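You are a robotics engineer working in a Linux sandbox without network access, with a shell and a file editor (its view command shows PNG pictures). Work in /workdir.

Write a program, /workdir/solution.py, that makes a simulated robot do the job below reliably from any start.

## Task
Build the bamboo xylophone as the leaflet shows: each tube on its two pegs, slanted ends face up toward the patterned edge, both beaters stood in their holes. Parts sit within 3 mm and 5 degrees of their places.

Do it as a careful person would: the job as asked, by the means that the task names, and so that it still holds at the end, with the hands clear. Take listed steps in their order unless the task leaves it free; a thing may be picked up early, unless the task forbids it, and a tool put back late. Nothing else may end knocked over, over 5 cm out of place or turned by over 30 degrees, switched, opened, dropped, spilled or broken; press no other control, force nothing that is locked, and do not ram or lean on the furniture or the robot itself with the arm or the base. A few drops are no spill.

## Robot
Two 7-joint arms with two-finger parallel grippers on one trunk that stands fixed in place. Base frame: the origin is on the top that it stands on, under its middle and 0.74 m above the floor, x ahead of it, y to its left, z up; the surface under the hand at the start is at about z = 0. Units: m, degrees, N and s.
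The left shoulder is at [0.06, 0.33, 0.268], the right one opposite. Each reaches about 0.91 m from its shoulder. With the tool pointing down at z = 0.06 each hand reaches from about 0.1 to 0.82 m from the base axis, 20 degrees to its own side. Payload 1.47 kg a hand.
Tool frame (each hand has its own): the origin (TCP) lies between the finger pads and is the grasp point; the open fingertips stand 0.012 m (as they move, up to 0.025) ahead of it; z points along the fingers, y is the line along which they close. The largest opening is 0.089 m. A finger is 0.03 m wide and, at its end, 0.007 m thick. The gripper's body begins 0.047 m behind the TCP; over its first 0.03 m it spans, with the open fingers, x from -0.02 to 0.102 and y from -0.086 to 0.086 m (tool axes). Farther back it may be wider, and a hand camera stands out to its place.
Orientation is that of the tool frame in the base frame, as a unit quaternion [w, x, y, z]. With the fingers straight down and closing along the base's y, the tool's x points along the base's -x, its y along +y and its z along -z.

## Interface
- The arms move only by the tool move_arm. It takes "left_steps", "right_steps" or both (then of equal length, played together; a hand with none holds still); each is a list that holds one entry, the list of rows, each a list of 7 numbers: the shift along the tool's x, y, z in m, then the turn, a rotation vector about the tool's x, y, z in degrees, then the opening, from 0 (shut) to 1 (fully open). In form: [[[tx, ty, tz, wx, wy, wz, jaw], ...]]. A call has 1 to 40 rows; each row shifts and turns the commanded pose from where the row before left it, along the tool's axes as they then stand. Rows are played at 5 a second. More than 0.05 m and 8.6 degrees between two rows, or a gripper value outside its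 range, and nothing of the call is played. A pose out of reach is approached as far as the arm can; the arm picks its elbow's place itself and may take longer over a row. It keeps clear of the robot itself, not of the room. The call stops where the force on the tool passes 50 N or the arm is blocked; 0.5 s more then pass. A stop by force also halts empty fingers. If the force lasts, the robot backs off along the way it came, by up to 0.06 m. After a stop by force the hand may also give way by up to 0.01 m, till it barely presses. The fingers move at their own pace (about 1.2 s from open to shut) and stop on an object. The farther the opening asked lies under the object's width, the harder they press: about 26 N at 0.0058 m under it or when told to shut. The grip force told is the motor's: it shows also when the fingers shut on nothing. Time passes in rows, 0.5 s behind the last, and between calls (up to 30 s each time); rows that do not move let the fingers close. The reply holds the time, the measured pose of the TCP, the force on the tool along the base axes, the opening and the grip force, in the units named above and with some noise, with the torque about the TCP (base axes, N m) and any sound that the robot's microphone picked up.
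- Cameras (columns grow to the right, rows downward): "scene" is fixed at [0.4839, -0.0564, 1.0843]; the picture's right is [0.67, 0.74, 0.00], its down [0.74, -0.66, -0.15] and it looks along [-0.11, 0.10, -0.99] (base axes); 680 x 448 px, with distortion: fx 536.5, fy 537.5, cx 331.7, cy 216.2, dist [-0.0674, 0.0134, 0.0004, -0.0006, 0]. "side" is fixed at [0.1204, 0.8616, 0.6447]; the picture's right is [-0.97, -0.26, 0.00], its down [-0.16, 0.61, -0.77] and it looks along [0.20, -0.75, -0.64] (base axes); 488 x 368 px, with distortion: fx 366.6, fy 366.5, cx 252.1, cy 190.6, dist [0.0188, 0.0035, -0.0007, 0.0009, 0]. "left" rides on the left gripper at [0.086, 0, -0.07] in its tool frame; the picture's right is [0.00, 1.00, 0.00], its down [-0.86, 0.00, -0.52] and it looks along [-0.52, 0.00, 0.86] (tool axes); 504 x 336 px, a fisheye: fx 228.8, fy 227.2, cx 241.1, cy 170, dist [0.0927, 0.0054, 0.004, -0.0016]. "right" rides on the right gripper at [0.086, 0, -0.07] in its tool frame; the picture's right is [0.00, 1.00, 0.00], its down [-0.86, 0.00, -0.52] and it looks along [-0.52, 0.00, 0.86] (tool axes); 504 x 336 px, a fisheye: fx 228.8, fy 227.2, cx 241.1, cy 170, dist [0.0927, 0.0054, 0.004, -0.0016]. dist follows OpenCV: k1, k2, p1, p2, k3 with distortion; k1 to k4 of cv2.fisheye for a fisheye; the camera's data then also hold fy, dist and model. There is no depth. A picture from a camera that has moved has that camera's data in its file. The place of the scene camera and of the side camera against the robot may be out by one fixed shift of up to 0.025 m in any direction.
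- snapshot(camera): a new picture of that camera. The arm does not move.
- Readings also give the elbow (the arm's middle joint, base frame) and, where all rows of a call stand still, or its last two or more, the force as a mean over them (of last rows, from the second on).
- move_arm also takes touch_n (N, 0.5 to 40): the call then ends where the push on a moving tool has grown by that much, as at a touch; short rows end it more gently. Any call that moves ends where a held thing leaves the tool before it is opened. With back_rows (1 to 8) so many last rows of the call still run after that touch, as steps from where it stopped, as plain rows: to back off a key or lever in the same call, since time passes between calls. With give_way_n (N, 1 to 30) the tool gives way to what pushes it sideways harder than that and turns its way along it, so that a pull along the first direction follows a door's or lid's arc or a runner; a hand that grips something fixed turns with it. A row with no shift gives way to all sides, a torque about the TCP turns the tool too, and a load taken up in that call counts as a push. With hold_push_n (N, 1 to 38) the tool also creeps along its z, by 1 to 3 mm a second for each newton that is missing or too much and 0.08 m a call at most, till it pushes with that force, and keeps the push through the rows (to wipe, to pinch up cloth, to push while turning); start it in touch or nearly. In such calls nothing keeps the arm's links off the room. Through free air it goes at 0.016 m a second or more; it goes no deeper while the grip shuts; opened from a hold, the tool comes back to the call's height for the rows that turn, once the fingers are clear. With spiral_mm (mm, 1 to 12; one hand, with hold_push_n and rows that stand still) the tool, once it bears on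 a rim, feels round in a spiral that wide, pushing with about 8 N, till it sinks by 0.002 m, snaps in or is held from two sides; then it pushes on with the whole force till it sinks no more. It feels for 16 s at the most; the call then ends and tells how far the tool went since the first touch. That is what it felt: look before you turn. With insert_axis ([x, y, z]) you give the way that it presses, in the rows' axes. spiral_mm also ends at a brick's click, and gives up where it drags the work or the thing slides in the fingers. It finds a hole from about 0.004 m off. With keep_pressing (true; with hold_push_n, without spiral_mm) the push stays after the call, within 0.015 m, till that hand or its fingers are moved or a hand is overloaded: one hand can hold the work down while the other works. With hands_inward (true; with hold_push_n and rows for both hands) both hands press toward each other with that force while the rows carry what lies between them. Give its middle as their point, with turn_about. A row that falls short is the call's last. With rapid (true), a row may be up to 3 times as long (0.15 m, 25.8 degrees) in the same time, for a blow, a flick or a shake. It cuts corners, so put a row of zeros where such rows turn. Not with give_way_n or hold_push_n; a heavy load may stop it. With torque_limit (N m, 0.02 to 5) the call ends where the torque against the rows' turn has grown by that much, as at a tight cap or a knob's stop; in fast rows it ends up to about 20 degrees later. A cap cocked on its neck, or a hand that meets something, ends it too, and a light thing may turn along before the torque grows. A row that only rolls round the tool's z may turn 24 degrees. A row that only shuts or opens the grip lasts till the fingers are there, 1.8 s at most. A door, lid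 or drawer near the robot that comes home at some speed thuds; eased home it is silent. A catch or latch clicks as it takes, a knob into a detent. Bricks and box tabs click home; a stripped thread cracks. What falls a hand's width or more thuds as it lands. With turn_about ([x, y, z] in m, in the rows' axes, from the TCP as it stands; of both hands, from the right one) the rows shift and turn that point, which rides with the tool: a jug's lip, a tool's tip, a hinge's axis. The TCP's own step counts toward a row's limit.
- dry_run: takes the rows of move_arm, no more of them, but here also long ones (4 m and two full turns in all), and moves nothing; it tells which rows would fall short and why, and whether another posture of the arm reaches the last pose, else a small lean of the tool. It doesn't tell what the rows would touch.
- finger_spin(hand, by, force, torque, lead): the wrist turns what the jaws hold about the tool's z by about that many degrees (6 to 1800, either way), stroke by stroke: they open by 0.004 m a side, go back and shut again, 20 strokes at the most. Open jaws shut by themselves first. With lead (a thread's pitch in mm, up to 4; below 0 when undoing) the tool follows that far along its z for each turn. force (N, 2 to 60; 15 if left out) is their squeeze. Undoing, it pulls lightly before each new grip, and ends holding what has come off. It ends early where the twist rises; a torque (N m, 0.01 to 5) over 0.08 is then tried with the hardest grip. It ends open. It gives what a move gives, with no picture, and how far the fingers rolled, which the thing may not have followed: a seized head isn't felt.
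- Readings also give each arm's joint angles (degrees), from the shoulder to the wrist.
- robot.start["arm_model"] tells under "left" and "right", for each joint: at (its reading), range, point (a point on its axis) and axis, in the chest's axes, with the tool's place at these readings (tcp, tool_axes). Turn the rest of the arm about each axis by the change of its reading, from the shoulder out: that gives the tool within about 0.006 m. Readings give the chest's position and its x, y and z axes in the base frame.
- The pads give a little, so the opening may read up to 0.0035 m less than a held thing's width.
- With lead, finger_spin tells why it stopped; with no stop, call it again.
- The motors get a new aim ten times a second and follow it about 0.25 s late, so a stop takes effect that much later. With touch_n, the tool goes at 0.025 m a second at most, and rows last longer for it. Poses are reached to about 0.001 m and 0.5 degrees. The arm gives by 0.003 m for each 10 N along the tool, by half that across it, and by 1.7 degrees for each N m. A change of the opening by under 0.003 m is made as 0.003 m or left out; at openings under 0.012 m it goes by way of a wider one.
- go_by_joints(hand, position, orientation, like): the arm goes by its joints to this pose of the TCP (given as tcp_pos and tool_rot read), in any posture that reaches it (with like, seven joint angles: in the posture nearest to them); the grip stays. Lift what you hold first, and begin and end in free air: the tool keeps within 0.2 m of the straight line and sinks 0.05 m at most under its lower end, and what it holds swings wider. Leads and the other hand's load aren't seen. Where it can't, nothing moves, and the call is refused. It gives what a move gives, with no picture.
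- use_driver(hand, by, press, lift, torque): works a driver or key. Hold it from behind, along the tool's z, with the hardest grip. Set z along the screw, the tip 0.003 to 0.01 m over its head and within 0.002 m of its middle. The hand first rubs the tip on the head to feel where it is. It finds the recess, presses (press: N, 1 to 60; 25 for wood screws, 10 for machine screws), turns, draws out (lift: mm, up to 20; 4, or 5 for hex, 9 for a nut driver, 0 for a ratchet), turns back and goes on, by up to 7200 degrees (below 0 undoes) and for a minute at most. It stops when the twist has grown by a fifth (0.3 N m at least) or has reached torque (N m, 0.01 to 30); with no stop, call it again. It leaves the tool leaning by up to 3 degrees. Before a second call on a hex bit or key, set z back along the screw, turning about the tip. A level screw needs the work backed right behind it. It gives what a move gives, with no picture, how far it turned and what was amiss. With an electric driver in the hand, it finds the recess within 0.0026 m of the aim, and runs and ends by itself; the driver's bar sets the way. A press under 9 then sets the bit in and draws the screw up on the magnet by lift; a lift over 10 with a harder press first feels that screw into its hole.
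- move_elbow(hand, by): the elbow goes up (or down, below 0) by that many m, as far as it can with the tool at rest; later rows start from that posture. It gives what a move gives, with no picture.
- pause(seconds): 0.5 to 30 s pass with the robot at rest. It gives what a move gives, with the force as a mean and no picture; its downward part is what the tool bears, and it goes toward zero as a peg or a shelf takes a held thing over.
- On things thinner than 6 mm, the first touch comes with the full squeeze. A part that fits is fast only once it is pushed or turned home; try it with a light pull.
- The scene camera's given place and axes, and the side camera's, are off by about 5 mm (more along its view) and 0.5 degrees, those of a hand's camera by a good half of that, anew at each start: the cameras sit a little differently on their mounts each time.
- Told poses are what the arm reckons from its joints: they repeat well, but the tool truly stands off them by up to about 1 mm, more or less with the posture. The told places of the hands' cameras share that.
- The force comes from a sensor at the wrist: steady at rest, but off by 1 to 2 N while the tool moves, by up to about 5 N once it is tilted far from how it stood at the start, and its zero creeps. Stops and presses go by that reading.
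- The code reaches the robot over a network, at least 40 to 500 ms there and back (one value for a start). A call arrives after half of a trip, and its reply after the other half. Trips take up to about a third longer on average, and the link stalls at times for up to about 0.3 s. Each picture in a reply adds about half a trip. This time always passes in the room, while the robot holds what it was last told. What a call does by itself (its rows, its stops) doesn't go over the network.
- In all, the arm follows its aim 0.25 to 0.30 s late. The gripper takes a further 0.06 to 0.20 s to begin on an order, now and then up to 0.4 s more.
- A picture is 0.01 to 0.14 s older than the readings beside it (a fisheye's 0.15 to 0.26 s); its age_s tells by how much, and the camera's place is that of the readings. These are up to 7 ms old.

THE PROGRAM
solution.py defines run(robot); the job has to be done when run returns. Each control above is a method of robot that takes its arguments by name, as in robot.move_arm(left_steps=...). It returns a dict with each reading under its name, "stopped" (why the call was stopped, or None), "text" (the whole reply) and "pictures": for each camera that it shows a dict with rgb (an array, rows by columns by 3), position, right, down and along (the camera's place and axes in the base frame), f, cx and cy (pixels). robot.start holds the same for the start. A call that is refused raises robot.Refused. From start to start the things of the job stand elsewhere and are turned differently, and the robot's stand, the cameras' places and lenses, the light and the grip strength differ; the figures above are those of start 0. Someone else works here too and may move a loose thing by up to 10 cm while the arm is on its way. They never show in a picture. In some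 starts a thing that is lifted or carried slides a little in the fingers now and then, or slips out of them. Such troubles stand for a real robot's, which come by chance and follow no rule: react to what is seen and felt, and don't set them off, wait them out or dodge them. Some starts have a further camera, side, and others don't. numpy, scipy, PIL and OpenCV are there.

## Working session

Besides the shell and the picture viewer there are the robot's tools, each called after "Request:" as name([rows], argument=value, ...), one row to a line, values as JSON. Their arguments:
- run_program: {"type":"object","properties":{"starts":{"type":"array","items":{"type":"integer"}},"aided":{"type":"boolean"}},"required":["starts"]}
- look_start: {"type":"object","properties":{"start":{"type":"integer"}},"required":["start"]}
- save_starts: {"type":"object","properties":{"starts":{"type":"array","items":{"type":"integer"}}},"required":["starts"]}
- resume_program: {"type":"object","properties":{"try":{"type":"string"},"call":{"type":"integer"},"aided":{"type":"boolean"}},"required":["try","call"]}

Start 0 reads:
t: 0.0
left_tcp_pos: [0.5443, 0.0487, 0.2725]
left_tool_rot: [0.0, 0.0, 1.0, 0.0]
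left_wrist_force: [0.0, 0.0, 0.0]
left_moment: [0.0, 0.0, 0.0]
left_gripper_width: 0.0889
left_finger_force: 0.0
left_joint angles: [4.6, 18.6, 30.8, 88.6, -9.8, 75.4, -143.5]
left_elbow: [0.1937, 0.2921, 0.5311]
right_tcp_pos: [0.4184, -0.332, 0.2809]
right_tool_rot: [0.0, 0.0, 1.0, 0.0]
right_wrist_force: [0.0, 0.0, 0.0]
right_moment: [0.0, 0.0, 0.0]
right_gripper_width: 0.0889
right_finger_force: 0.0
right_joint angles: [-58.0, -36.1, 45.4, 129.7, 25.3, 78.6, 156.0]
right_elbow: [0.0158, -0.189, 0.5271]
chest position: [-0.0001, 0.0001, 0.2681]
chest axes: [[1.0, 0.0, 0.0], [0.0, 1.0, 0.0], [0.0, 0.0, 1.0]]
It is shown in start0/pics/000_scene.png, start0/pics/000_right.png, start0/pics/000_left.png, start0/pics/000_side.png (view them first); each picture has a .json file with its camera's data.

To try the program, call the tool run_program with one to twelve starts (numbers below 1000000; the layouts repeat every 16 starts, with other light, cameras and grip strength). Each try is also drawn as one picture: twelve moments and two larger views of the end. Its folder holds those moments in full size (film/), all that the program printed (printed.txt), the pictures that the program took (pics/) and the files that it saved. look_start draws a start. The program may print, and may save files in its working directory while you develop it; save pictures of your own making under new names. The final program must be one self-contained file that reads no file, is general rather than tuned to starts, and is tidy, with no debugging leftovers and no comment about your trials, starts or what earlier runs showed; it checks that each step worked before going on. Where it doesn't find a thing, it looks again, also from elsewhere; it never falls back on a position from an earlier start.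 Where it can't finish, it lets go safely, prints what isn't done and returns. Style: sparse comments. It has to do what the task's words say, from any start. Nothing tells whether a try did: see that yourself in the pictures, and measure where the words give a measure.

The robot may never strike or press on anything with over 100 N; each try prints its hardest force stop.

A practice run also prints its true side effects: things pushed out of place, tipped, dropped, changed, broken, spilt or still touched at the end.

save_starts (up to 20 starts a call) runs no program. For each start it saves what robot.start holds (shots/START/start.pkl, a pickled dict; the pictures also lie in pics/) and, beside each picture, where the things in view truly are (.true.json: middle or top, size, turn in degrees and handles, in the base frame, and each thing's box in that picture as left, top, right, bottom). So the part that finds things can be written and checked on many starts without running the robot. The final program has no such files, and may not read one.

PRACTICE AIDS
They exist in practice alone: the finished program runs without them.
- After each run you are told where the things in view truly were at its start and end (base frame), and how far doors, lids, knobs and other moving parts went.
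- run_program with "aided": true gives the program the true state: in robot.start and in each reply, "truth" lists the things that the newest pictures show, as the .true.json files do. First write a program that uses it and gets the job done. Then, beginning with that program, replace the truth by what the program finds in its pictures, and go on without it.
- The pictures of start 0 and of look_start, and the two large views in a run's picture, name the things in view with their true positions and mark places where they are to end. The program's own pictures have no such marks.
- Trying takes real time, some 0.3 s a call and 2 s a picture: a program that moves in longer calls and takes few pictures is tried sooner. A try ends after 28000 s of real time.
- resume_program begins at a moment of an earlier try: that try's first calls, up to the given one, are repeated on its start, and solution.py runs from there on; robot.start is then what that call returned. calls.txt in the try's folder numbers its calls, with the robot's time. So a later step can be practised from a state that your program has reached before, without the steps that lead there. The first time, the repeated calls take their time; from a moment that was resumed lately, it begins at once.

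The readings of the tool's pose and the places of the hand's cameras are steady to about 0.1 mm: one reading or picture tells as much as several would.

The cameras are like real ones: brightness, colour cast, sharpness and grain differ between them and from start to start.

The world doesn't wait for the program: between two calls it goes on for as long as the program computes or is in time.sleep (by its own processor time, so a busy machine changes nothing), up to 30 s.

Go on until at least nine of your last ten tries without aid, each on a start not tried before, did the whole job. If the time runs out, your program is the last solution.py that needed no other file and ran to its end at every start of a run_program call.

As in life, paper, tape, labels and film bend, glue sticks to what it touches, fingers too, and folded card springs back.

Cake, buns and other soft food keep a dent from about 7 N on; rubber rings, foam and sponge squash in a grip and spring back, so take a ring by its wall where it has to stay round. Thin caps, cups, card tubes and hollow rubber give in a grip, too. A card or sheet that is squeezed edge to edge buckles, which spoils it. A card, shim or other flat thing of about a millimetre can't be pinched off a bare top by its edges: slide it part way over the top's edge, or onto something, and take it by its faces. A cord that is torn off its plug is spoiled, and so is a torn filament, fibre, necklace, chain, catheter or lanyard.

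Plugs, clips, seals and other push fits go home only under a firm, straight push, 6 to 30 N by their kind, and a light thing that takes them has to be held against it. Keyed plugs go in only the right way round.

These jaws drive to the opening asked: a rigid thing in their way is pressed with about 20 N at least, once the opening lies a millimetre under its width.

```bash
cd /workdir; ls -laR . | head -50; for f in start0/pics/*.json; do echo $f; cat $f; echo; done; nproc; python3 -c "import cv2, numpy, scipy; print(cv2.__version__, numpy.__version__, scipy.__version__)"
```

```text
.:
total 16
drwxr-xr-x  4 agent agent 4096 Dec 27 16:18 .
drwxr-xr-x 22 root  root  4096 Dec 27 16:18 ..
drwxr-xr-x  2 agent agent 4096 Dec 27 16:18 pics
drwxr-xr-x  3 agent agent 4096 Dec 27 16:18 start0

./pics:
total 8
drwxr-xr-x 2 agent agent 4096 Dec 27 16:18 .
drwxr-xr-x 4 agent agent 4096 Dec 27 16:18 ..

./start0:
total 12
drwxr-xr-x 3 agent agent 4096 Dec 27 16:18 .
drwxr-xr-x 4 agent agent 4096 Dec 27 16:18 ..
drwxr-xr-x 2 agent agent 4096 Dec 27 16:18 pics

./start0/pics:
total 1184
drwxr-xr-x 2 agent agent   4096 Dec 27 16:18 .
drwxr-xr-x 3 agent agent   4096 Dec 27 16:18 ..
-rw-r--r-- 1 agent agent    272 Jan  1  1970 000_left.json
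-rw-r--r-- 1 agent agent 232640 Jan  1  1970 000_left.png
-rw-r--r-- 1 agent agent    266 Jan  1  1970 000_right.json
-rw-r--r-- 1 agent agent 276488 Jan  1  1970 000_right.png
-rw-r--r-- 1 agent agent    276 Jan  1  1970 000_scene.json
-rw-r--r-- 1 agent agent 406883 Jan  1  1970 000_scene.png
-rw-r--r-- 1 agent agent    277 Jan  1  1970 000_side.json
-rw-r--r-- 1 agent agent 262255 Jan  1  1970 000_side.png
start0/pics/000_left.json
{"position": [0.4579, 0.0484, 0.3425], "right": [-0.0005, 1.0, -0.0008], "down": [0.8557, 0.0009, 0.5175], "along": [0.5175, -0.0005, -0.8557], "f": 228.8, "cx": 241.1, "cy": 170.0, "fy": 227.2, "dist": [0.0927, 0.0054, 0.004, -0.0016], "model": "fisheye", "age_s": 0.229}
start0/pics/000_right.json
{"position": [0.3327, -0.3315, 0.3501], "right": [-0.0013, 1.0, -0.0008], "down": [0.856, 0.0016, 0.517], "along": [0.517, -0.0, -0.856], "f": 228.8, "cx": 241.1, "cy": 170.0, "fy": 227.2, "dist": [0.0927, 0.0054, 0.004, -0.0016], "model": "fisheye", "age_s": 0.241}
start0/pics/000_scene.json
{"position": [0.4839, -0.0564, 1.0843], "right": [0.6682, 0.744, 0.0], "down": [0.7356, -0.6607, -0.1499], "along": [-0.1115, 0.1002, -0.9887], "f": 536.5, "cx": 331.7, "cy": 216.2, "fy": 537.5, "dist": [-0.0674, 0.0134, 0.0004, -0.0006, 0], "model": "radial", "age_s": 0.062}
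start0/pics/000_side.json
{"position": [0.1204, 0.8616, 0.6447], "right": [-0.9662, -0.2577, 0.0], "down": [-0.1638, 0.6143, -0.7718], "along": [0.1989, -0.7458, -0.6358], "f": 366.6, "cx": 252.1, "cy": 190.6, "fy": 366.5, "dist": [0.0188, 0.0035, -0.0007, 0.0009, 0], "model": "radial", "age_s": 0.055}
2
4.12.0 2.3.5 1.16.1
```

View /workdir/start0/pics/000_scene.png

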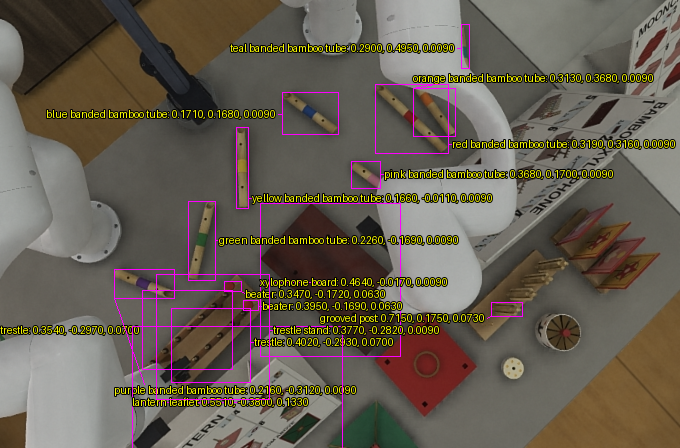

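View /workdir/start0/pics/000_right.png

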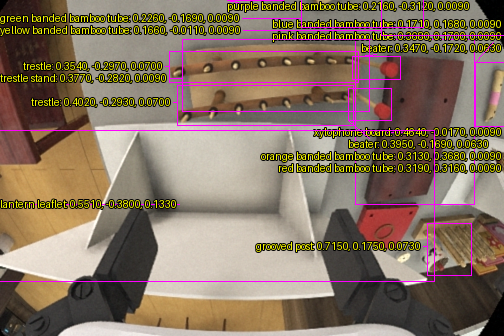

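View /workdir/start0/pics/000_left.png

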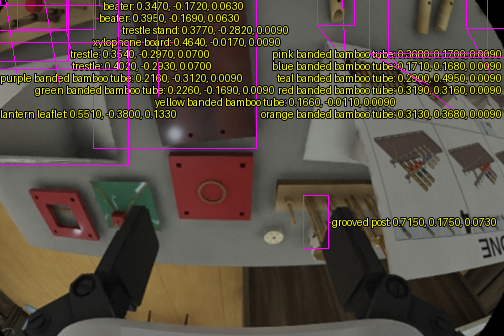

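View /workdir/start0/pics/000_side.png

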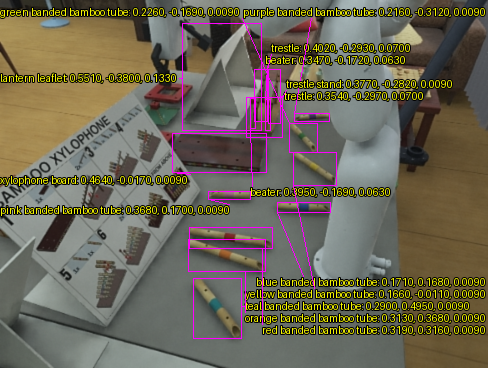

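Request:
save_starts(starts=[0,1,2,3,4,5,6,7,8,9,10,11,12,13,14,15])

```text
shots/0: start.pkl, pics/000_scene.true.json, pics/000_right.true.json, pics/000_left.true.json, pics/000_side.true.json
shots/1: start.pkl, pics/000_scene.true.json, pics/000_right.true.json, pics/000_left.true.json, pics/000_side.true.json
shots/2: start.pkl, pics/000_scene.true.json, pics/000_right.true.json, pics/000_left.true.json, pics/000_side.true.json
shots/3: start.pkl, pics/000_scene.true.json, pics/000_right.true.json, pics/000_left.true.json, pics/000_side.true.json
shots/4: start.pkl, pics/000_scene.true.json, pics/000_right.true.json, pics/000_left.true.json, pics/000_side.true.json
shots/5: start.pkl, pics/000_scene.true.json, pics/000_right.true.json, pics/000_left.true.json, pics/000_side.true.json
shots/6: start.pkl, pics/000_scene.true.json, pics/000_right.true.json, pics/000_left.true.json, pics/000_side.true.json
shots/7: start.pkl, pics/000_scene.true.json, pics/000_right.true.json, pics/000_left.true.json, pics/000_side.true.json
shots/8: start.pkl, pics/000_scene.true.json, pics/000_right.true.json, pics/000_left.true.json, pics/000_side.true.json
shots/9: start.pkl, pics/000_scene.true.json, pics/000_right.true.json, pics/000_left.true.json, pics/000_side.true.json
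shots/10: start.pkl, pics/000_scene.true.json, pics/000_right.true.json, pics/000_left.true.json, pics/000_side.true.json
shots/11: start.pkl, pics/000_scene.true.json, pics/000_right.true.json, pics/000_left.true.json, pics/000_side.true.json
shots/12: start.pkl, pics/000_scene.true.json, pics/000_right.true.json, pics/000_left.true.json, pics/000_side.true.json
shots/13: start.pkl, pics/000_scene.true.json, pics/000_right.true.json, pics/000_left.true.json, pics/000_side.true.json
shots/14: start.pkl, pics/000_scene.true.json, pics/000_right.true.json, pics/000_left.true.json, pics/000_side.true.json
shots/15: start.pkl, pics/000_scene.true.json, pics/000_right.true.json, pics/000_left.true.json, pics/000_side.true.json
```

```bash
cd /workdir; ls -R shots/0; python3 -c "
import pickle, json
s=pickle.load(open('shots/0/start.pkl','rb'))
for k,v in s.items():
    if k=='pictures':
        for c,p in v.items(): print(c,{a:(b if a!='rgb' else b.shape) for a,b in p.items()})
    else: print(k,v)
"; cat shots/0/pics/000_scene.true.json
```

```text
shots/0:
pics
start.pkl

shots/0/pics:
000_left.json
000_left.png
000_left.true.json
000_right.json
000_right.png
000_right.true.json
000_scene.json
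000_scene.png
000_scene.true.json
000_side.json
000_side.png
000_side.true.json
stopped None
text t: 0.0
left_tcp_pos: [0.5443, 0.0487, 0.2725]
left_tool_rot: [0.0, 0.0, 1.0, 0.0]
left_wrist_force: [0.0, 0.0, 0.0]
left_moment: [0.0, 0.0, 0.0]
left_gripper_width: 0.0889
left_finger_force: 0.0
left_joint angles: [4.6, 18.6, 30.8, 88.6, -9.8, 75.4, -143.5]
left_elbow: [0.1937, 0.2921, 0.5311]
right_tcp_pos: [0.4184, -0.332, 0.2809]
right_tool_rot: [0.0, 0.0, 1.0, 0.0]
right_wrist_force: [0.0, 0.0, 0.0]
right_moment: [0.0, 0.0, 0.0]
right_gripper_width: 0.0889
right_finger_force: 0.0
right_joint angles: [-58.0, -36.1, 45.4, 129.7, 25.3, 78.6, 156.0]
right_elbow: [0.0158, -0.189, 0.5271]
chest position: [-0.0001, 0.0001, 0.2681]
chest axes: [[1.0, 0.0, 0.0], [0.0, 1.0, 0.0], [0.0, 0.0, 1.0]]
t 0.0
left_tcp_pos [0.5443, 0.0487, 0.2725]
left_tool_rot [0.0, 0.0, 1.0, 0.0]
left_wrist_force [0.0, 0.0, 0.0]
left_moment [0.0, 0.0, 0.0]
left_gripper_width 0.0889
left_finger_force 0.0
left_joint angles [4.6, 18.6, 30.8, 88.6, -9.8, 75.4, -143.5]
left_elbow [0.1937, 0.2921, 0.5311]
right_tcp_pos [0.4184, -0.332, 0.2809]
right_tool_rot [0.0, 0.0, 1.0, 0.0]
right_wrist_force [0.0, 0.0, 0.0]
right_moment [0.0, 0.0, 0.0]
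right_gripper_width 0.0889
right_finger_force 0.0
right_joint angles [-58.0, -36.1, 45.4, 129.7, 25.3, 78.6, 156.0]
right_elbow [0.0158, -0.189, 0.5271]
chest position [-0.0001, 0.0001, 0.2681]
chest axes [[1.0, 0.0, 0.0], [0.0, 1.0, 0.0], [0.0, 0.0, 1.0]]
scene {'position': array([ 0.4839, -0.0564,  1.0843]), 'right': array([0.6682, 0.744 , 0.    ]), 'down': array([ 0.7356, -0.6607, -0.1499]), 'along': array([-0.1115,  0.1002, -0.9887]), 'f': 536.5, 'cx': 331.7, 'cy': 216.2, 'fy': 537.5, 'dist': array([-0.0674,  0.0134,  0.0004, -0.0006,  0.    ]), 'model': 'radial', 'age_s': 0.062, 'rgb': (448, 680, 3)}
right {'position': array([ 0.3327, -0.3315,  0.3501]), 'right': array([-1.3e-03,  1.0e+00, -8.0e-04]), 'down': array([0.856 , 0.0016, 0.517 ]), 'along': array([ 0.517, -0.   , -0.856]), 'f': 228.8, 'cx': 241.1, 'cy': 170.0, 'fy': 227.2, 'dist': array([ 0.0927,  0.0054,  0.004 , -0.0016]), 'model': 'fisheye', 'age_s': 0.241, 'rgb': (336, 504, 3)}
left {'position': array([0.4579, 0.0484, 0.3425]), 'right': array([-5.e-04,  1.e+00, -8.e-04]), 'down': array([0.8557, 0.0009, 0.5175]), 'along': array([ 5.175e-01, -5.000e-04, -8.557e-01]), 'f': 228.8, 'cx': 241.1, 'cy': 170.0, 'fy': 227.2, 'dist': array([ 0.0927,  0.0054,  0.004 , -0.0016]), 'model': 'fisheye', 'age_s': 0.229, 'rgb': (336, 504, 3)}
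side {'position': array([0.1204, 0.8616, 0.6447]), 'right': array([-0.9662, -0.2577,  0.    ]), 'down': array([-0.1638,  0.6143, -0.7718]), 'along': array([ 0.1989, -0.7458, -0.6358]), 'f': 366.6, 'cx': 252.1, 'cy': 190.6, 'fy': 366.5, 'dist': array([ 0.0188,  0.0035, -0.0007,  0.0009,  0.    ]), 'model': 'radial', 'age_s': 0.055, 'rgb': (368, 488, 3)}
arm_model {'left': {'at': [4.6, 18.63, 30.84, 88.62, -9.77, 75.42, -143.45], 'range': [[-175.0, 175.0], [-116.0, 118.0], [-175.0, 175.0], [-3.0, 181.0], [-175.0, 175.0], [-95.0, 178.0], [-175.0, 175.0]], 'point': [[0.06, 0.33, 0.0], [0.06, 0.33, 0.0], [0.1533, 0.3225, 0.2777], [0.1937, 0.2922, 0.2633], [0.4832, 0.0938, 0.2511], [0.4832, 0.0938, 0.2511], [0.5443, 0.0485, 0.1541]], 'axis': [[0.0, 0.0, -1.0], [0.0802, 0.9968, 0.0], [-0.3184, 0.0256, -0.9476], [0.5531, 0.8169, -0.1638], [-0.7773, 0.5767, 0.2514], [0.5959, 0.803, 0.0004], [-0.0005, -0.0002, 1.0]], 'slides': [False, False, False, False, False, False, False], 'tcp': [0.5443, 0.0486, 0.0043], 'tool_axes': [[-1.0, 0.0006, -0.0005], [0.0006, 1.0, 0.0002], [0.0005, 0.0002, -1.0]]}, 'right': {'at': [-57.98, -36.09, 45.4, 129.68, 25.34, 78.59, 155.98], 'range': [[-175.0, 175.0], [-116.0, 118.0], [-175.0, 175.0], [-3.0, 181.0], [-175.0, 175.0], [-95.0, 178.0], [-175.0, 175.0]], 'point': [[0.06, -0.33, 0.0], [0.06, -0.33, 0.0], [-0.0315, -0.1837, 0.2368], [0.016, -0.1891, 0.2585], [0.3489, -0.301, 0.2594], [0.3489, -0.301, 0.2594], [0.4183, -0.3319, 0.1624]], 'axis': [[0.0, 0.0, 1.0], [0.8479, 0.5302, 0.0], [-0.3123, 0.4994, 0.8081], [0.2902, 0.8602, -0.4194], [0.8956, -0.3986, -0.1978], [0.4066, 0.9136, 0.0002], [0.0, 0.0002, -1.0]], 'slides': [False, False, False, False, False, False, False], 'tcp': [0.4183, -0.3318, 0.0126], 'tool_axes': [[-1.0, -0.0004, 0.0], [-0.0004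, 1.0, 0.0002], [0.0, 0.0002, -1.0]]}}
{"time_s": 0.0, "things": [{"name": "xylophone board", "centre": [0.464, -0.017, 0.009], "size": [0.28, 0.15, 0.018], "yaw": -174.0, "tilt": 0, "foot_top_z": [0.0, 0.018], "box": [260, 203, 400, 356]}, {"name": "trestle", "centre": [0.354, -0.297, 0.07], "size": [0.217, 0.016, 0.127], "yaw": -86.0, "tilt": 0, "foot_top_z": [0.006, 0.133], "box": [142, 290, 232, 369]}, {"name": "beater", "centre": [0.347, -0.172, 0.063], "size": [0.016, 0.016, 0.118], "yaw": -86.0, "tilt": 2, "foot_top_z": [0.004, 0.122], "box": [224, 281, 241, 291]}, {"name": "trestle", "centre": [0.402, -0.293, 0.07], "size": [0.217, 0.016, 0.127], "yaw": -86.0, "tilt": 0, "foot_top_z": [0.006, 0.133], "box": [171, 308, 250, 382]}, {"name": "beater", "centre": [0.395, -0.169, 0.063], "size": [0.016, 0.016, 0.118], "yaw": -86.0, "tilt": 2, "foot_top_z": [0.004, 0.122], "box": [243, 300, 258, 310]}, {"name": "pink banded bamboo tube", "centre": [0.368, 0.17, 0.009], "size": [0.018, 0.11, 0.018], "yaw": 101.0, "tilt": 0, "foot_top_z": [0.0, 0.018], "box": [351, 161, 380, 188]}, {"name": "purple banded bamboo tube", "centre": [0.216, -0.312, 0.009], "size": [0.018, 0.122, 0.018], "yaw": 117.0, "tilt": 0, "foot_top_z": [0.0, 0.018], "box": [114, 269, 174, 298]}, {"name": "blue banded bamboo tube", "centre": [0.171, 0.168, 0.009], "size": [0.018, 0.134, 0.018], "yaw": -79.0, "tilt": 0, "foot_top_z": [0.0, 0.018], "box": [282, 92, 338, 134]}, {"name": "teal banded bamboo tube", "centre": [0.29, 0.495, 0.009], "size": [0.018, 0.146, 0.018], "yaw": -128.0, "tilt": 0, "foot_top_z": [0.0, 0.018], "box": [461, 24, 469, 68]}, {"name": "green banded bamboo tube", "centre": [0.226, -0.169, 0.009], "size": [0.018, 0.158, 0.018], "yaw": -143.0, "tilt": 0, "foot_top_z": [0.0, 0.018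], "box": [188, 201, 215, 280]}, {"name": "yellow banded bamboo tube", "centre": [0.166, -0.011, 0.009], "size": [0.018, 0.17, 0.018], "yaw": -128.0, "tilt": 0, "foot_top_z": [0.0, 0.018], "box": [236, 127, 248, 208]}, {"name": "orange banded bamboo tube", "centre": [0.313, 0.368, 0.009], "size": [0.018, 0.182, 0.018], "yaw": -98.0, "tilt": 0, "foot_top_z": [0.0, 0.018], "box": [413, 88, 455, 136]}, {"name": "red banded bamboo tube", "centre": [0.319, 0.316, 0.009], "size": [0.018, 0.194, 0.018], "yaw": -87.0, "tilt": 0, "foot_top_z": [0.0, 0.018], "box": [375, 84, 448, 153]}, {"name": "lantern leaflet", "centre": [0.551, -0.38, 0.133], "size": [0.42, 0.193, 0.265], "yaw": 90.0, "tilt": 0, "foot_top_z": [0.0, 0.265], "box": [132, 326, 342, 457]}, {"name": "trestle stand", "centre": [0.377, -0.282, 0.009], "size": [0.25, 0.085, 0.018], "yaw": -86.0, "tilt": 0, "foot_top_z": [0.0, 0.018], "box": [156, 274, 269, 399]}, {"name": "grooved post", "centre": [0.715, 0.175, 0.073], "size": [0.016, 0.016, 0.132], "yaw": 90.0, "tilt": 0, "foot_top_z": [0.007, 0.139], "box": [491, 302, 522, 316]}]}
```

```bash
cd /workdir; mkdir -p v; python3 -c "
import cv2
for c in ['scene','side','left','right']:
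    im=cv2.imread(f'shots/0/pics/000_{c}.png')
    cv2.imwrite(f'v/{c}0.png',cv2.resize(im,None,fx=2.5,fy=2.5,interpolation=cv2.INTER_CUBIC))
"
```

```text
(no output)
```

View /workdir/v/scene0.png

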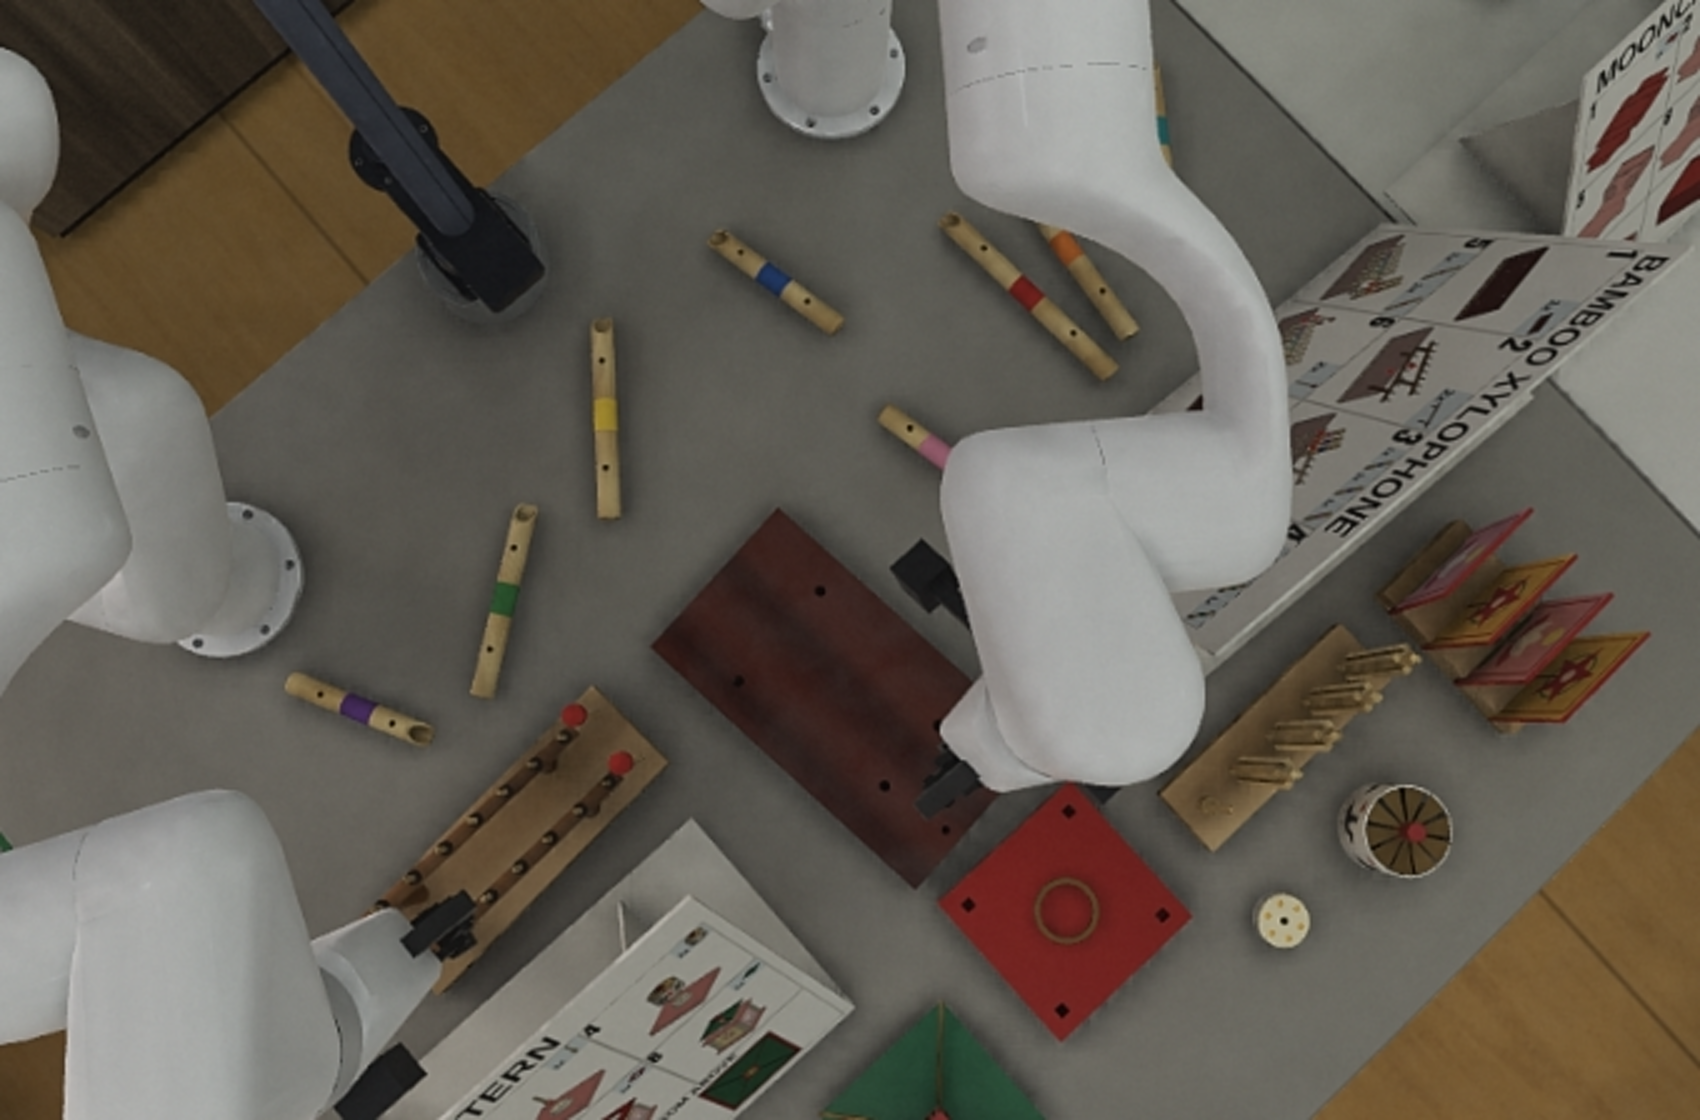

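View /workdir/v/side0.png

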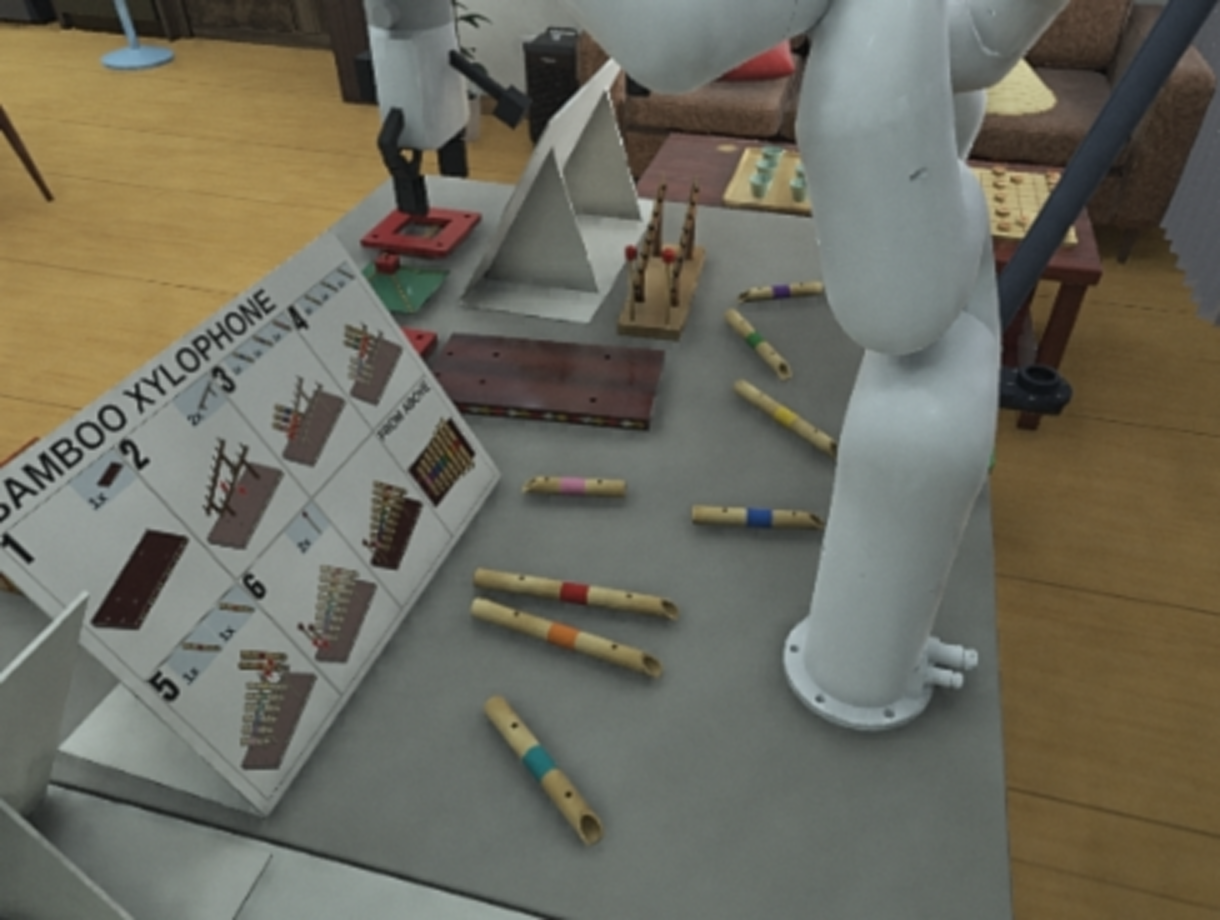

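View /workdir/v/right0.png

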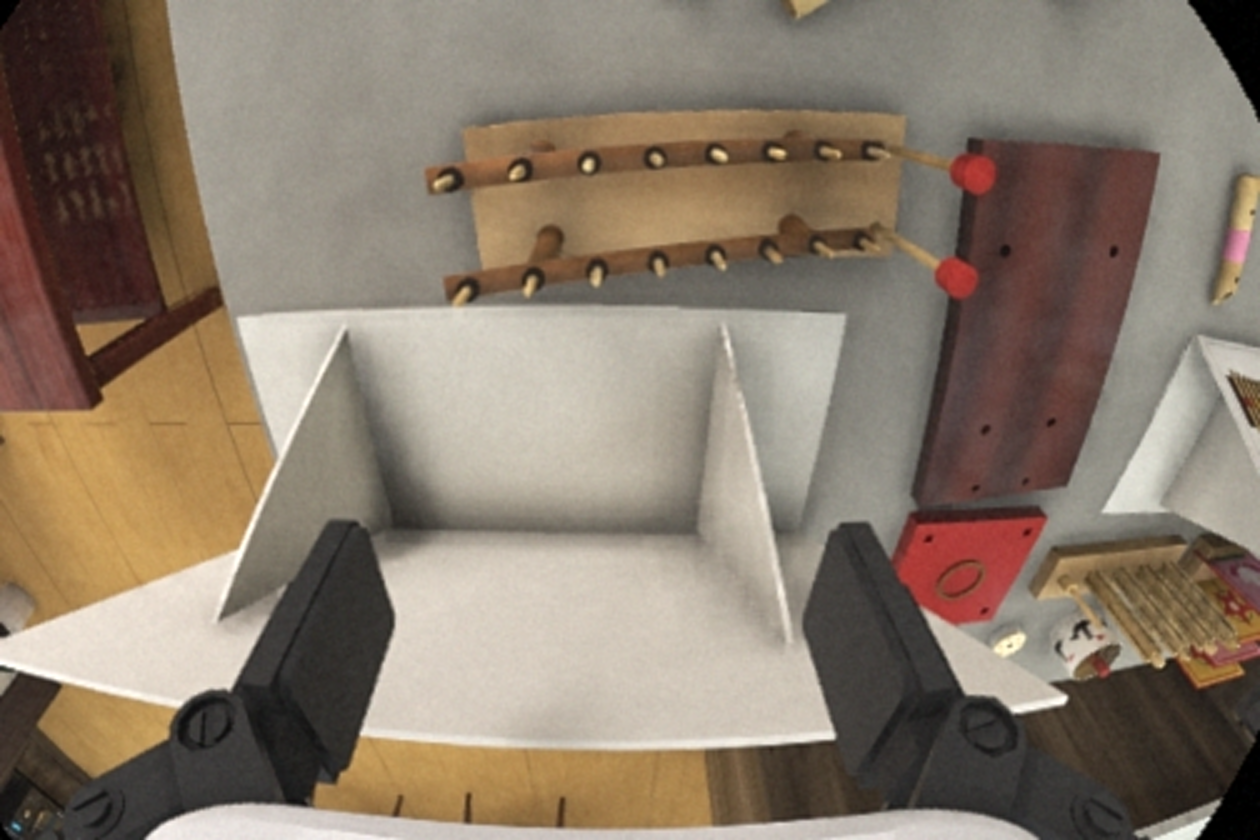

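```bash
cd /workdir; cat > truth.py <<'E'
import json,glob,pickle
def things(s):
    d={}
    for f in sorted(glob.glob(f'shots/{s}/pics/*.true.json')):
        for t in json.load(open(f))['things']:
            d[(t['name'],tuple(t['centre']))]=t
    return list(d.values())
if __name__=='__main__':
  for s in range(16):
    st=pickle.load(open(f'shots/{s}/start.pkl','rb'))
    print('== ',s,st['left_tcp_pos'],st['right_tcp_pos'],list(st['pictures']), st['pictures']['scene']['position'], st['chest position'])
    for t in sorted(things(s),key=lambda t:t['name']):
        if 'tube' in t['name']: continue
        print('   ',t['name'],t['centre'],t['size'],t['yaw'],t['tilt'])
E
python3 truth.py | head -150
python3 -c "
import cv2, numpy as np
ims=[cv2.imread(f'shots/{s}/pics/000_scene.png') for s in range(16)]
print([i.shape for i in ims])
ims=[cv2.resize(i,(680,448)) for i in ims]
for k in range(2):
    g=np.vstack([np.hstack(ims[8*k+r*3:min(8*k+r*3+3,8*k+8)]+[np.zeros_like(ims[0])]*(1 if r==2 else 0)) for r in range(3)])
    cv2.imwrite(f'v/scenes{k}.png',g)
"
```

```text
==  0 [0.5443, 0.0487, 0.2725] [0.4184, -0.332, 0.2809] ['scene', 'right', 'left', 'side'] [ 0.4839 -0.0564  1.0843] [-0.0001, 0.0001, 0.2681]
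    beater [0.347, -0.172, 0.063] [0.016, 0.016, 0.118] -86.0 2
    beater [0.395, -0.169, 0.063] [0.016, 0.016, 0.118] -86.0 2
    grooved post [0.715, 0.175, 0.073] [0.016, 0.016, 0.132] 90.0 0
    lantern leaflet [0.551, -0.38, 0.133] [0.42, 0.193, 0.265] 90.0 0
    trestle [0.354, -0.297, 0.07] [0.217, 0.016, 0.127] -86.0 0
    trestle [0.402, -0.293, 0.07] [0.217, 0.016, 0.127] -86.0 0
    trestle stand [0.377, -0.282, 0.009] [0.25, 0.085, 0.018] -86.0 0
    xylophone board [0.464, -0.017, 0.009] [0.28, 0.15, 0.018] -174.0 0
==  1 [0.4519, 0.1, 0.2612] [0.3847, -0.2563, 0.3243] ['scene', 'right', 'left', 'side'] [0.3622 0.4123 1.4776] [-0.0001, -0.0001, 0.268]
    beater [0.337, -0.125, 0.063] [0.016, 0.016, 0.118] -91.0 2
    beater [0.385, -0.126, 0.063] [0.016, 0.016, 0.118] -91.0 2
    grooved post [0.715, 0.225, 0.073] [0.016, 0.016, 0.132] 90.0 0
    lantern leaflet [0.551, -0.33, 0.133] [0.42, 0.193, 0.265] 90.0 0
    trestle [0.333, -0.25, 0.07] [0.217, 0.016, 0.127] -91.0 0
    trestle [0.381, -0.251, 0.07] [0.217, 0.016, 0.127] -91.0 0
    trestle stand [0.357, -0.237, 0.009] [0.25, 0.085, 0.018] -91.0 0
    xylophone board [0.294, 0.071, 0.009] [0.28, 0.15, 0.018] -168.0 0
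==  2 [0.3853, 0.069, 0.2852] [0.3898, -0.2491, 0.3225] ['scene', 'right', 'left', 'side'] [-0.0252 -0.0155  1.1049] [0.0, -0.0, 0.2679]
    beater [0.326, -0.223, 0.063] [0.016, 0.016, 0.118] -79.0 2
    beater [0.373, -0.214, 0.063] [0.016, 0.016, 0.118] -79.0 2
    lantern leaflet [0.551, -0.38, 0.133] [0.42, 0.193, 0.265] 90.0 0
    trestle [0.348, -0.346, 0.07] [0.217, 0.016, 0.127] -79.0 0
    trestle [0.395, -0.337, 0.07] [0.217, 0.016, 0.127] -79.0 0
    trestle stand [0.369, -0.328, 0.009] [0.25, 0.085, 0.018] -79.0 0
    xylophone board [0.437, -0.004, 0.009] [0.28, 0.15, 0.018] 23.0 0
    xylophone leaflet [0.556, 0.366, 0.133] [0.42, 0.193, 0.265] -87.0 0
==  3 [0.4344, 0.1603, 0.2698] [0.4572, -0.2061, 0.252] ['scene', 'right', 'left', 'side'] [ 0.1512 -0.2217  1.0975] [-0.0001, -0.0001, 0.268]
    beater [0.326, -0.111, 0.063] [0.016, 0.016, 0.118] -88.0 2
    beater [0.374, -0.109, 0.063] [0.016, 0.016, 0.118] -88.0 2
    grooved post [0.715, 0.275, 0.073] [0.016, 0.016, 0.132] 90.0 0
    lantern leaflet [0.551, -0.28, 0.133] [0.42, 0.193, 0.265] 90.0 0
    trestle [0.329, -0.235, 0.07] [0.217, 0.016, 0.127] -88.0 0
    trestle [0.377, -0.234, 0.07] [0.217, 0.016, 0.127] -88.0 0
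    trestle stand [0.352, -0.221, 0.009] [0.25, 0.085, 0.018] -88.0 0
    xylophone board [0.257, 0.079, 0.009] [0.28, 0.15, 0.018] 164.0 0
==  4 [0.4627, -0.0013, 0.2938] [0.186, -0.7103, 0.3397] ['scene', 'right', 'left', 'side'] [ 0.2813 -0.5208  1.1118] [0.0001, -0.0, 0.2681]
    beater [0.346, -0.394, 0.063] [0.016, 0.016, 0.118] -90.0 2
    beater [0.394, -0.394, 0.063] [0.016, 0.016, 0.118] -90.0 2
    grooved post [0.715, 0.015, 0.073] [0.016, 0.016, 0.132] 90.0 0
    grooved post [0.715, -0.025, 0.073] [0.016, 0.016, 0.132] 90.0 0
    trestle [0.345, -0.519, 0.07] [0.217, 0.016, 0.127] -90.0 0
    trestle [0.393, -0.519, 0.07] [0.217, 0.016, 0.127] -90.0 0
    xylophone board [0.439, -0.217, 0.009] [0.28, 0.15, 0.018] -21.0 0
    xylophone leaflet [0.556, 0.161, 0.133] [0.42, 0.193, 0.265] -88.0 0
==  5 [0.3796, 0.0949, 0.3256] [0.3947, -0.2421, 0.314] ['scene', 'right', 'left', 'side'] [-0.0751  0.0488  1.1016] [-0.0, -0.0001, 0.268]
    beater [0.357, -0.17, 0.063] [0.016, 0.016, 0.118] -111.0 2
    beater [0.402, -0.187, 0.063] [0.016, 0.016, 0.118] -111.0 2
    lantern leaflet [0.551, -0.38, 0.133] [0.42, 0.193, 0.265] 90.0 0
    trestle [0.311, -0.285, 0.07] [0.217, 0.016, 0.127] -111.0 0
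    trestle [0.356, -0.303, 0.07] [0.217, 0.016, 0.127] -111.0 0
    trestle stand [0.339, -0.281, 0.009] [0.25, 0.085, 0.018] -111.0 0
    xylophone board [0.434, -0.011, 0.009] [0.28, 0.15, 0.018] 174.0 0
    xylophone leaflet [0.553, 0.374, 0.133] [0.42, 0.193, 0.265] -92.0 0
==  6 [0.4717, 0.2404, 0.2505] [0.4215, -0.1909, 0.3119] ['scene', 'right', 'left', 'side'] [ 0.0203 -0.0759  1.1365] [0.0, -0.0, 0.2681]
    beater [0.344, -0.136, 0.063] [0.016, 0.016, 0.118] -84.0 2
    beater [0.392, -0.131, 0.063] [0.016, 0.016, 0.118] -84.0 2
    grooved post [0.715, 0.275, 0.073] [0.016, 0.016, 0.132] 90.0 0
    lantern leaflet [0.551, -0.28, 0.133] [0.42, 0.193, 0.265] 90.0 0
    trestle [0.356, -0.26, 0.07] [0.217, 0.016, 0.127] -84.0 0
    trestle [0.404, -0.255, 0.07] [0.217, 0.016, 0.127] -84.0 0
    xylophone board [0.377, 0.101, 0.009] [0.28, 0.15, 0.018] -82.0 0
    xylophone leaflet [0.559, 0.48, 0.133] [0.42, 0.193, 0.265] -90.0 0
==  7 [0.4496, 0.1099, 0.2614] [0.4212, -0.1916, 0.2633] ['scene', 'right', 'left', 'side'] [-0.0831  0.0115  0.7641] [0.0, -0.0001, 0.2679]
    beater [0.354, -0.165, 0.063] [0.016, 0.016, 0.118] -101.0 2
    beater [0.401, -0.174, 0.063] [0.016, 0.016, 0.118] -101.0 2
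    lantern leaflet [0.551, -0.33, 0.133] [0.42, 0.193, 0.265] 90.0 0
    trestle [0.33, -0.287, 0.07] [0.217, 0.016, 0.127] -101.0 0
    trestle [0.377, -0.296, 0.07] [0.217, 0.016, 0.127] -101.0 0
    trestle stand [0.356, -0.278, 0.009] [0.25, 0.085, 0.018] -101.0 0
    xylophone board [0.405, 0.033, 0.009] [0.28, 0.15, 0.018] 174.0 0
    xylophone leaflet [0.558, 0.381, 0.133] [0.42, 0.193, 0.265] -93.0 0
==  8 [0.3544, 0.1671, 0.3376] [0.4281, -0.1757, 0.2911] ['scene', 'right', 'left', 'side'] [ 0.0335 -0.0152  1.1409] [0.0, 0.0001, 0.2681]
    beater [0.363, -0.137, 0.063] [0.016, 0.016, 0.118] -88.0 2
    beater [0.411, -0.135, 0.063] [0.016, 0.016, 0.118] -88.0 2
    lantern leaflet [0.551, -0.28, 0.133] [0.42, 0.193, 0.265] 90.0 0
    lantern roof [0.75, -0.08, 0.031] [0.126, 0.126, 0.062] 90.0 0
    trestle [0.365, -0.261, 0.07] [0.217, 0.016, 0.127] -88.0 0
    trestle [0.413, -0.26, 0.07] [0.217, 0.016, 0.127] -88.0 0
    trestle stand [0.389, -0.247, 0.009] [0.25, 0.085, 0.018] -88.0 0
    xylophone board [0.42, 0.11, 0.009] [0.28, 0.15, 0.018] 91.0 0
==  9 [0.4625, 0.0236, 0.2722] [0.3628, -0.2871, 0.3328] ['scene', 'right', 'left', 'side'] [0.6755 0.3341 1.394 ] [0.0001, 0.0, 0.268]
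    beater [0.353, -0.207, 0.063] [0.016, 0.016, 0.118] -94.0 2
    beater [0.401, -0.211, 0.063] [0.016, 0.016, 0.118] -94.0 2
    lantern base [0.7, 0.0, 0.011] [0.14, 0.14, 0.022] 90.0 0
    lantern leaflet [0.551, -0.38, 0.133] [0.42, 0.193, 0.265] 90.0 0
    trestle [0.342, -0.331, 0.07] [0.217, 0.016, 0.127] -94.0 0
    trestle [0.39, -0.335, 0.07] [0.217, 0.016, 0.127] -94.0 0
    trestle stand [0.367, -0.32, 0.009] [0.25, 0.085, 0.018] -94.0 0
    xylophone board [0.452, -0.009, 0.009] [0.28, 0.15, 0.018] 0.0 0
==  10 [0.3875, -0.0543, 0.3012] [0.1866, -0.7101, 0.3364] ['scene', 'right', 'left', 'side'] [ 0.3482 -0.6507  1.4646] [-0.0001, -0.0001, 0.2682]
    beater [0.315, -0.415, 0.063] [0.016, 0.016, 0.118] -111.0 2
    beater [0.359, -0.432, 0.063] [0.016, 0.016, 0.118] -111.0 2
    grooved post [0.715, -0.025, 0.073] [0.016, 0.016, 0.132] 90.0 0
    trestle [0.269, -0.531, 0.07] [0.217, 0.016, 0.127] -111.0 0
    trestle [0.314, -0.548, 0.07] [0.217, 0.016, 0.127] -111.0 0
    trestle stand [0.296, -0.527, 0.009] [0.25, 0.085, 0.018] -111.0 0
    xylophone board [0.456, -0.213, 0.009] [0.28, 0.15, 0.018] -175.0 0
    xylophone leaflet [0.559, 0.18, 0.133] [0.42, 0.193, 0.265] -90.0 0
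==  11 [0.3532, 0.1692, 0.3428] [0.4301, -0.1701, 0.279] ['scene', 'right', 'left', 'side'] [-0.1045 -0.0033  1.0916] [-0.0002, -0.0, 0.268]
    beater [0.328, -0.137, 0.063] [0.016, 0.016, 0.118] -89.0 2
    beater [0.376, -0.136, 0.063] [0.016, 0.016, 0.118] -89.0 2
    lantern leaflet [0.551, -0.28, 0.133] [0.42, 0.193, 0.265] 90.0 0
    lantern roof [0.75, -0.08, 0.031] [0.126, 0.126, 0.062] 90.0 0
    trestle [0.329, -0.261, 0.07] [0.217, 0.016, 0.127] -89.0 0
    trestle [0.377, -0.26, 0.07] [0.217, 0.016, 0.127] -89.0 0
    trestle stand [0.352, -0.247, 0.009] [0.25, 0.085, 0.018] -89.0 0
    xylophone board [0.341, 0.082, 0.009] [0.28, 0.15, 0.018] -93.0 0
==  12 [0.418, 0.1992, 0.2955] [0.4394, -0.1452, 0.2784] ['scene', 'right', 'left', 'side'] [0.3305 0.298  1.4925] [0.0002, 0.0, 0.2681]
    beater [0.35, -0.097, 0.063] [0.016, 0.016, 0.118] -97.0 2
    beater [0.397, -0.103, 0.063] [0.016, 0.016, 0.118] -97.0 2
    lantern leaflet [0.551, -0.28, 0.133] [0.42, 0.193, 0.265] 90.0 0
    trestle [0.334, -0.221, 0.07] [0.217, 0.016, 0.127] -97.0 0
    trestle [0.382, -0.227, 0.07] [0.217, 0.016, 0.127] -97.0 0
    trestle stand [0.359, -0.21, 0.009] [0.25, 0.085, 0.018] -97.0 0
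    xylophone board [0.454, 0.092, 0.009] [0.28, 0.15, 0.018] -164.0 0
    xylophone leaflet [0.56, 0.477, 0.133] [0.42, 0.193, 0.265] -93.0 0
==  13 [0.3884, 0.2512, 0.2822] [0.3892, -0.0463, 0.3358] ['scene', 'right', 'left', 'side'] [-0.1964  0.3046  1.4584] [0.0, 0.0, 0.268]
    beater [0.317, -0.129, 0.063] [0.016, 0.016, 0.118] -78.0 2
    beater [0.364, -0.119, 0.063] [0.016, 0.016, 0.118] -78.0 2
    lantern leaflet [0.551, -0.28, 0.133] [0.42, 0.193, 0.265] 90.0 0
    trestle [0.341, -0.251, 0.07] [0.217, 0.016, 0.127] -78.0 0
    trestle [0.388, -0.241, 0.07] [0.217, 0.016, 0.127] -78.0 0
    trestle stand [0.362, -0.233, 0.009] [0.25, 0.085, 0.018] -78.0 0
    xylophone board [0.382, 0.105, 0.009] [0.28, 0.15, 0.018] -96.0 0
    xylophone leaflet [0.559, 0.48, 0.133] [0.42, 0.193, 0.265] -90.0 0
==  14 [0.0969, 0.7282, 0.3499] [0.463, 0.0008, 0.3216] ['scene', 'right', 'left', 'side'] [0.4017 0.4539 1.1265] [-0.0001, -0.0001, 0.268]
    beater [0.345, 0.097, 0.063] [0.016, 0.016, 0.118] -98.0 2
    beater [0.392, 0.09, 0.063] [0.016, 0.016, 0.118] -98.0 2
    lantern leaflet [0.551, -0.18, 0.133] [0.42, 0.193, 0.265] 90.0 0
    lantern roof [0.75, 0.02, 0.031] [0.126, 0.126, 0.062] 90.0 0
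    trestle [0.326, -0.026, 0.07] [0.217, 0.016, 0.127] -98.0 0
    trestle [0.373, -0.033, 0.07] [0.217, 0.016, 0.127] -98.0 0
    trestle stand [0.351, -0.016, 0.009] [0.25, 0.085, 0.018] -98.0 0
    xylophone board [0.306, 0.231, 0.009] [0.28, 0.15, 0.018] 175.0 0
==  15 [0.3727, 0.1204, 0.3259] [0.4071, -0.2201, 0.3102] ['scene', 'right', 'left', 'side'] [-0.0723 -0.2125  1.0743] [-0.0, 0.0, 0.268]
    beater [0.37, -0.201, 0.063] [0.016, 0.016, 0.118] -92.0 2
    beater [0.418, -0.202, 0.063] [0.016, 0.016, 0.118] -92.0 2
    lantern leaflet [0.551, -0.38, 0.133] [0.42, 0.193, 0.265] 90.0 0
    trestle [0.364, -0.325, 0.07] [0.217, 0.016, 0.127] -92.0 0
    trestle [0.412, -0.327, 0.07] [0.217, 0.016, 0.127] -92.0 0
    trestle stand [0.389, -0.313, 0.009] [0.25, 0.085, 0.018] -92.0 0
    xylophone board [0.298, 0.049, 0.009] [0.28, 0.15, 0.018] -2.0 0
    xylophone leaflet [0.566, 0.371, 0.133] [0.42, 0.193, 0.265] -91.0 0
[(448, 680, 3), (448, 680, 3), (448, 680, 3), (448, 680, 3), (448, 680, 3), (448, 680, 3), (448, 680, 3), (448, 680, 3), (448, 680, 3), (448, 680, 3), (448, 680, 3), (448, 680, 3), (448, 680, 3), (448, 680, 3), (448, 680, 3), (448, 680, 3)]
```

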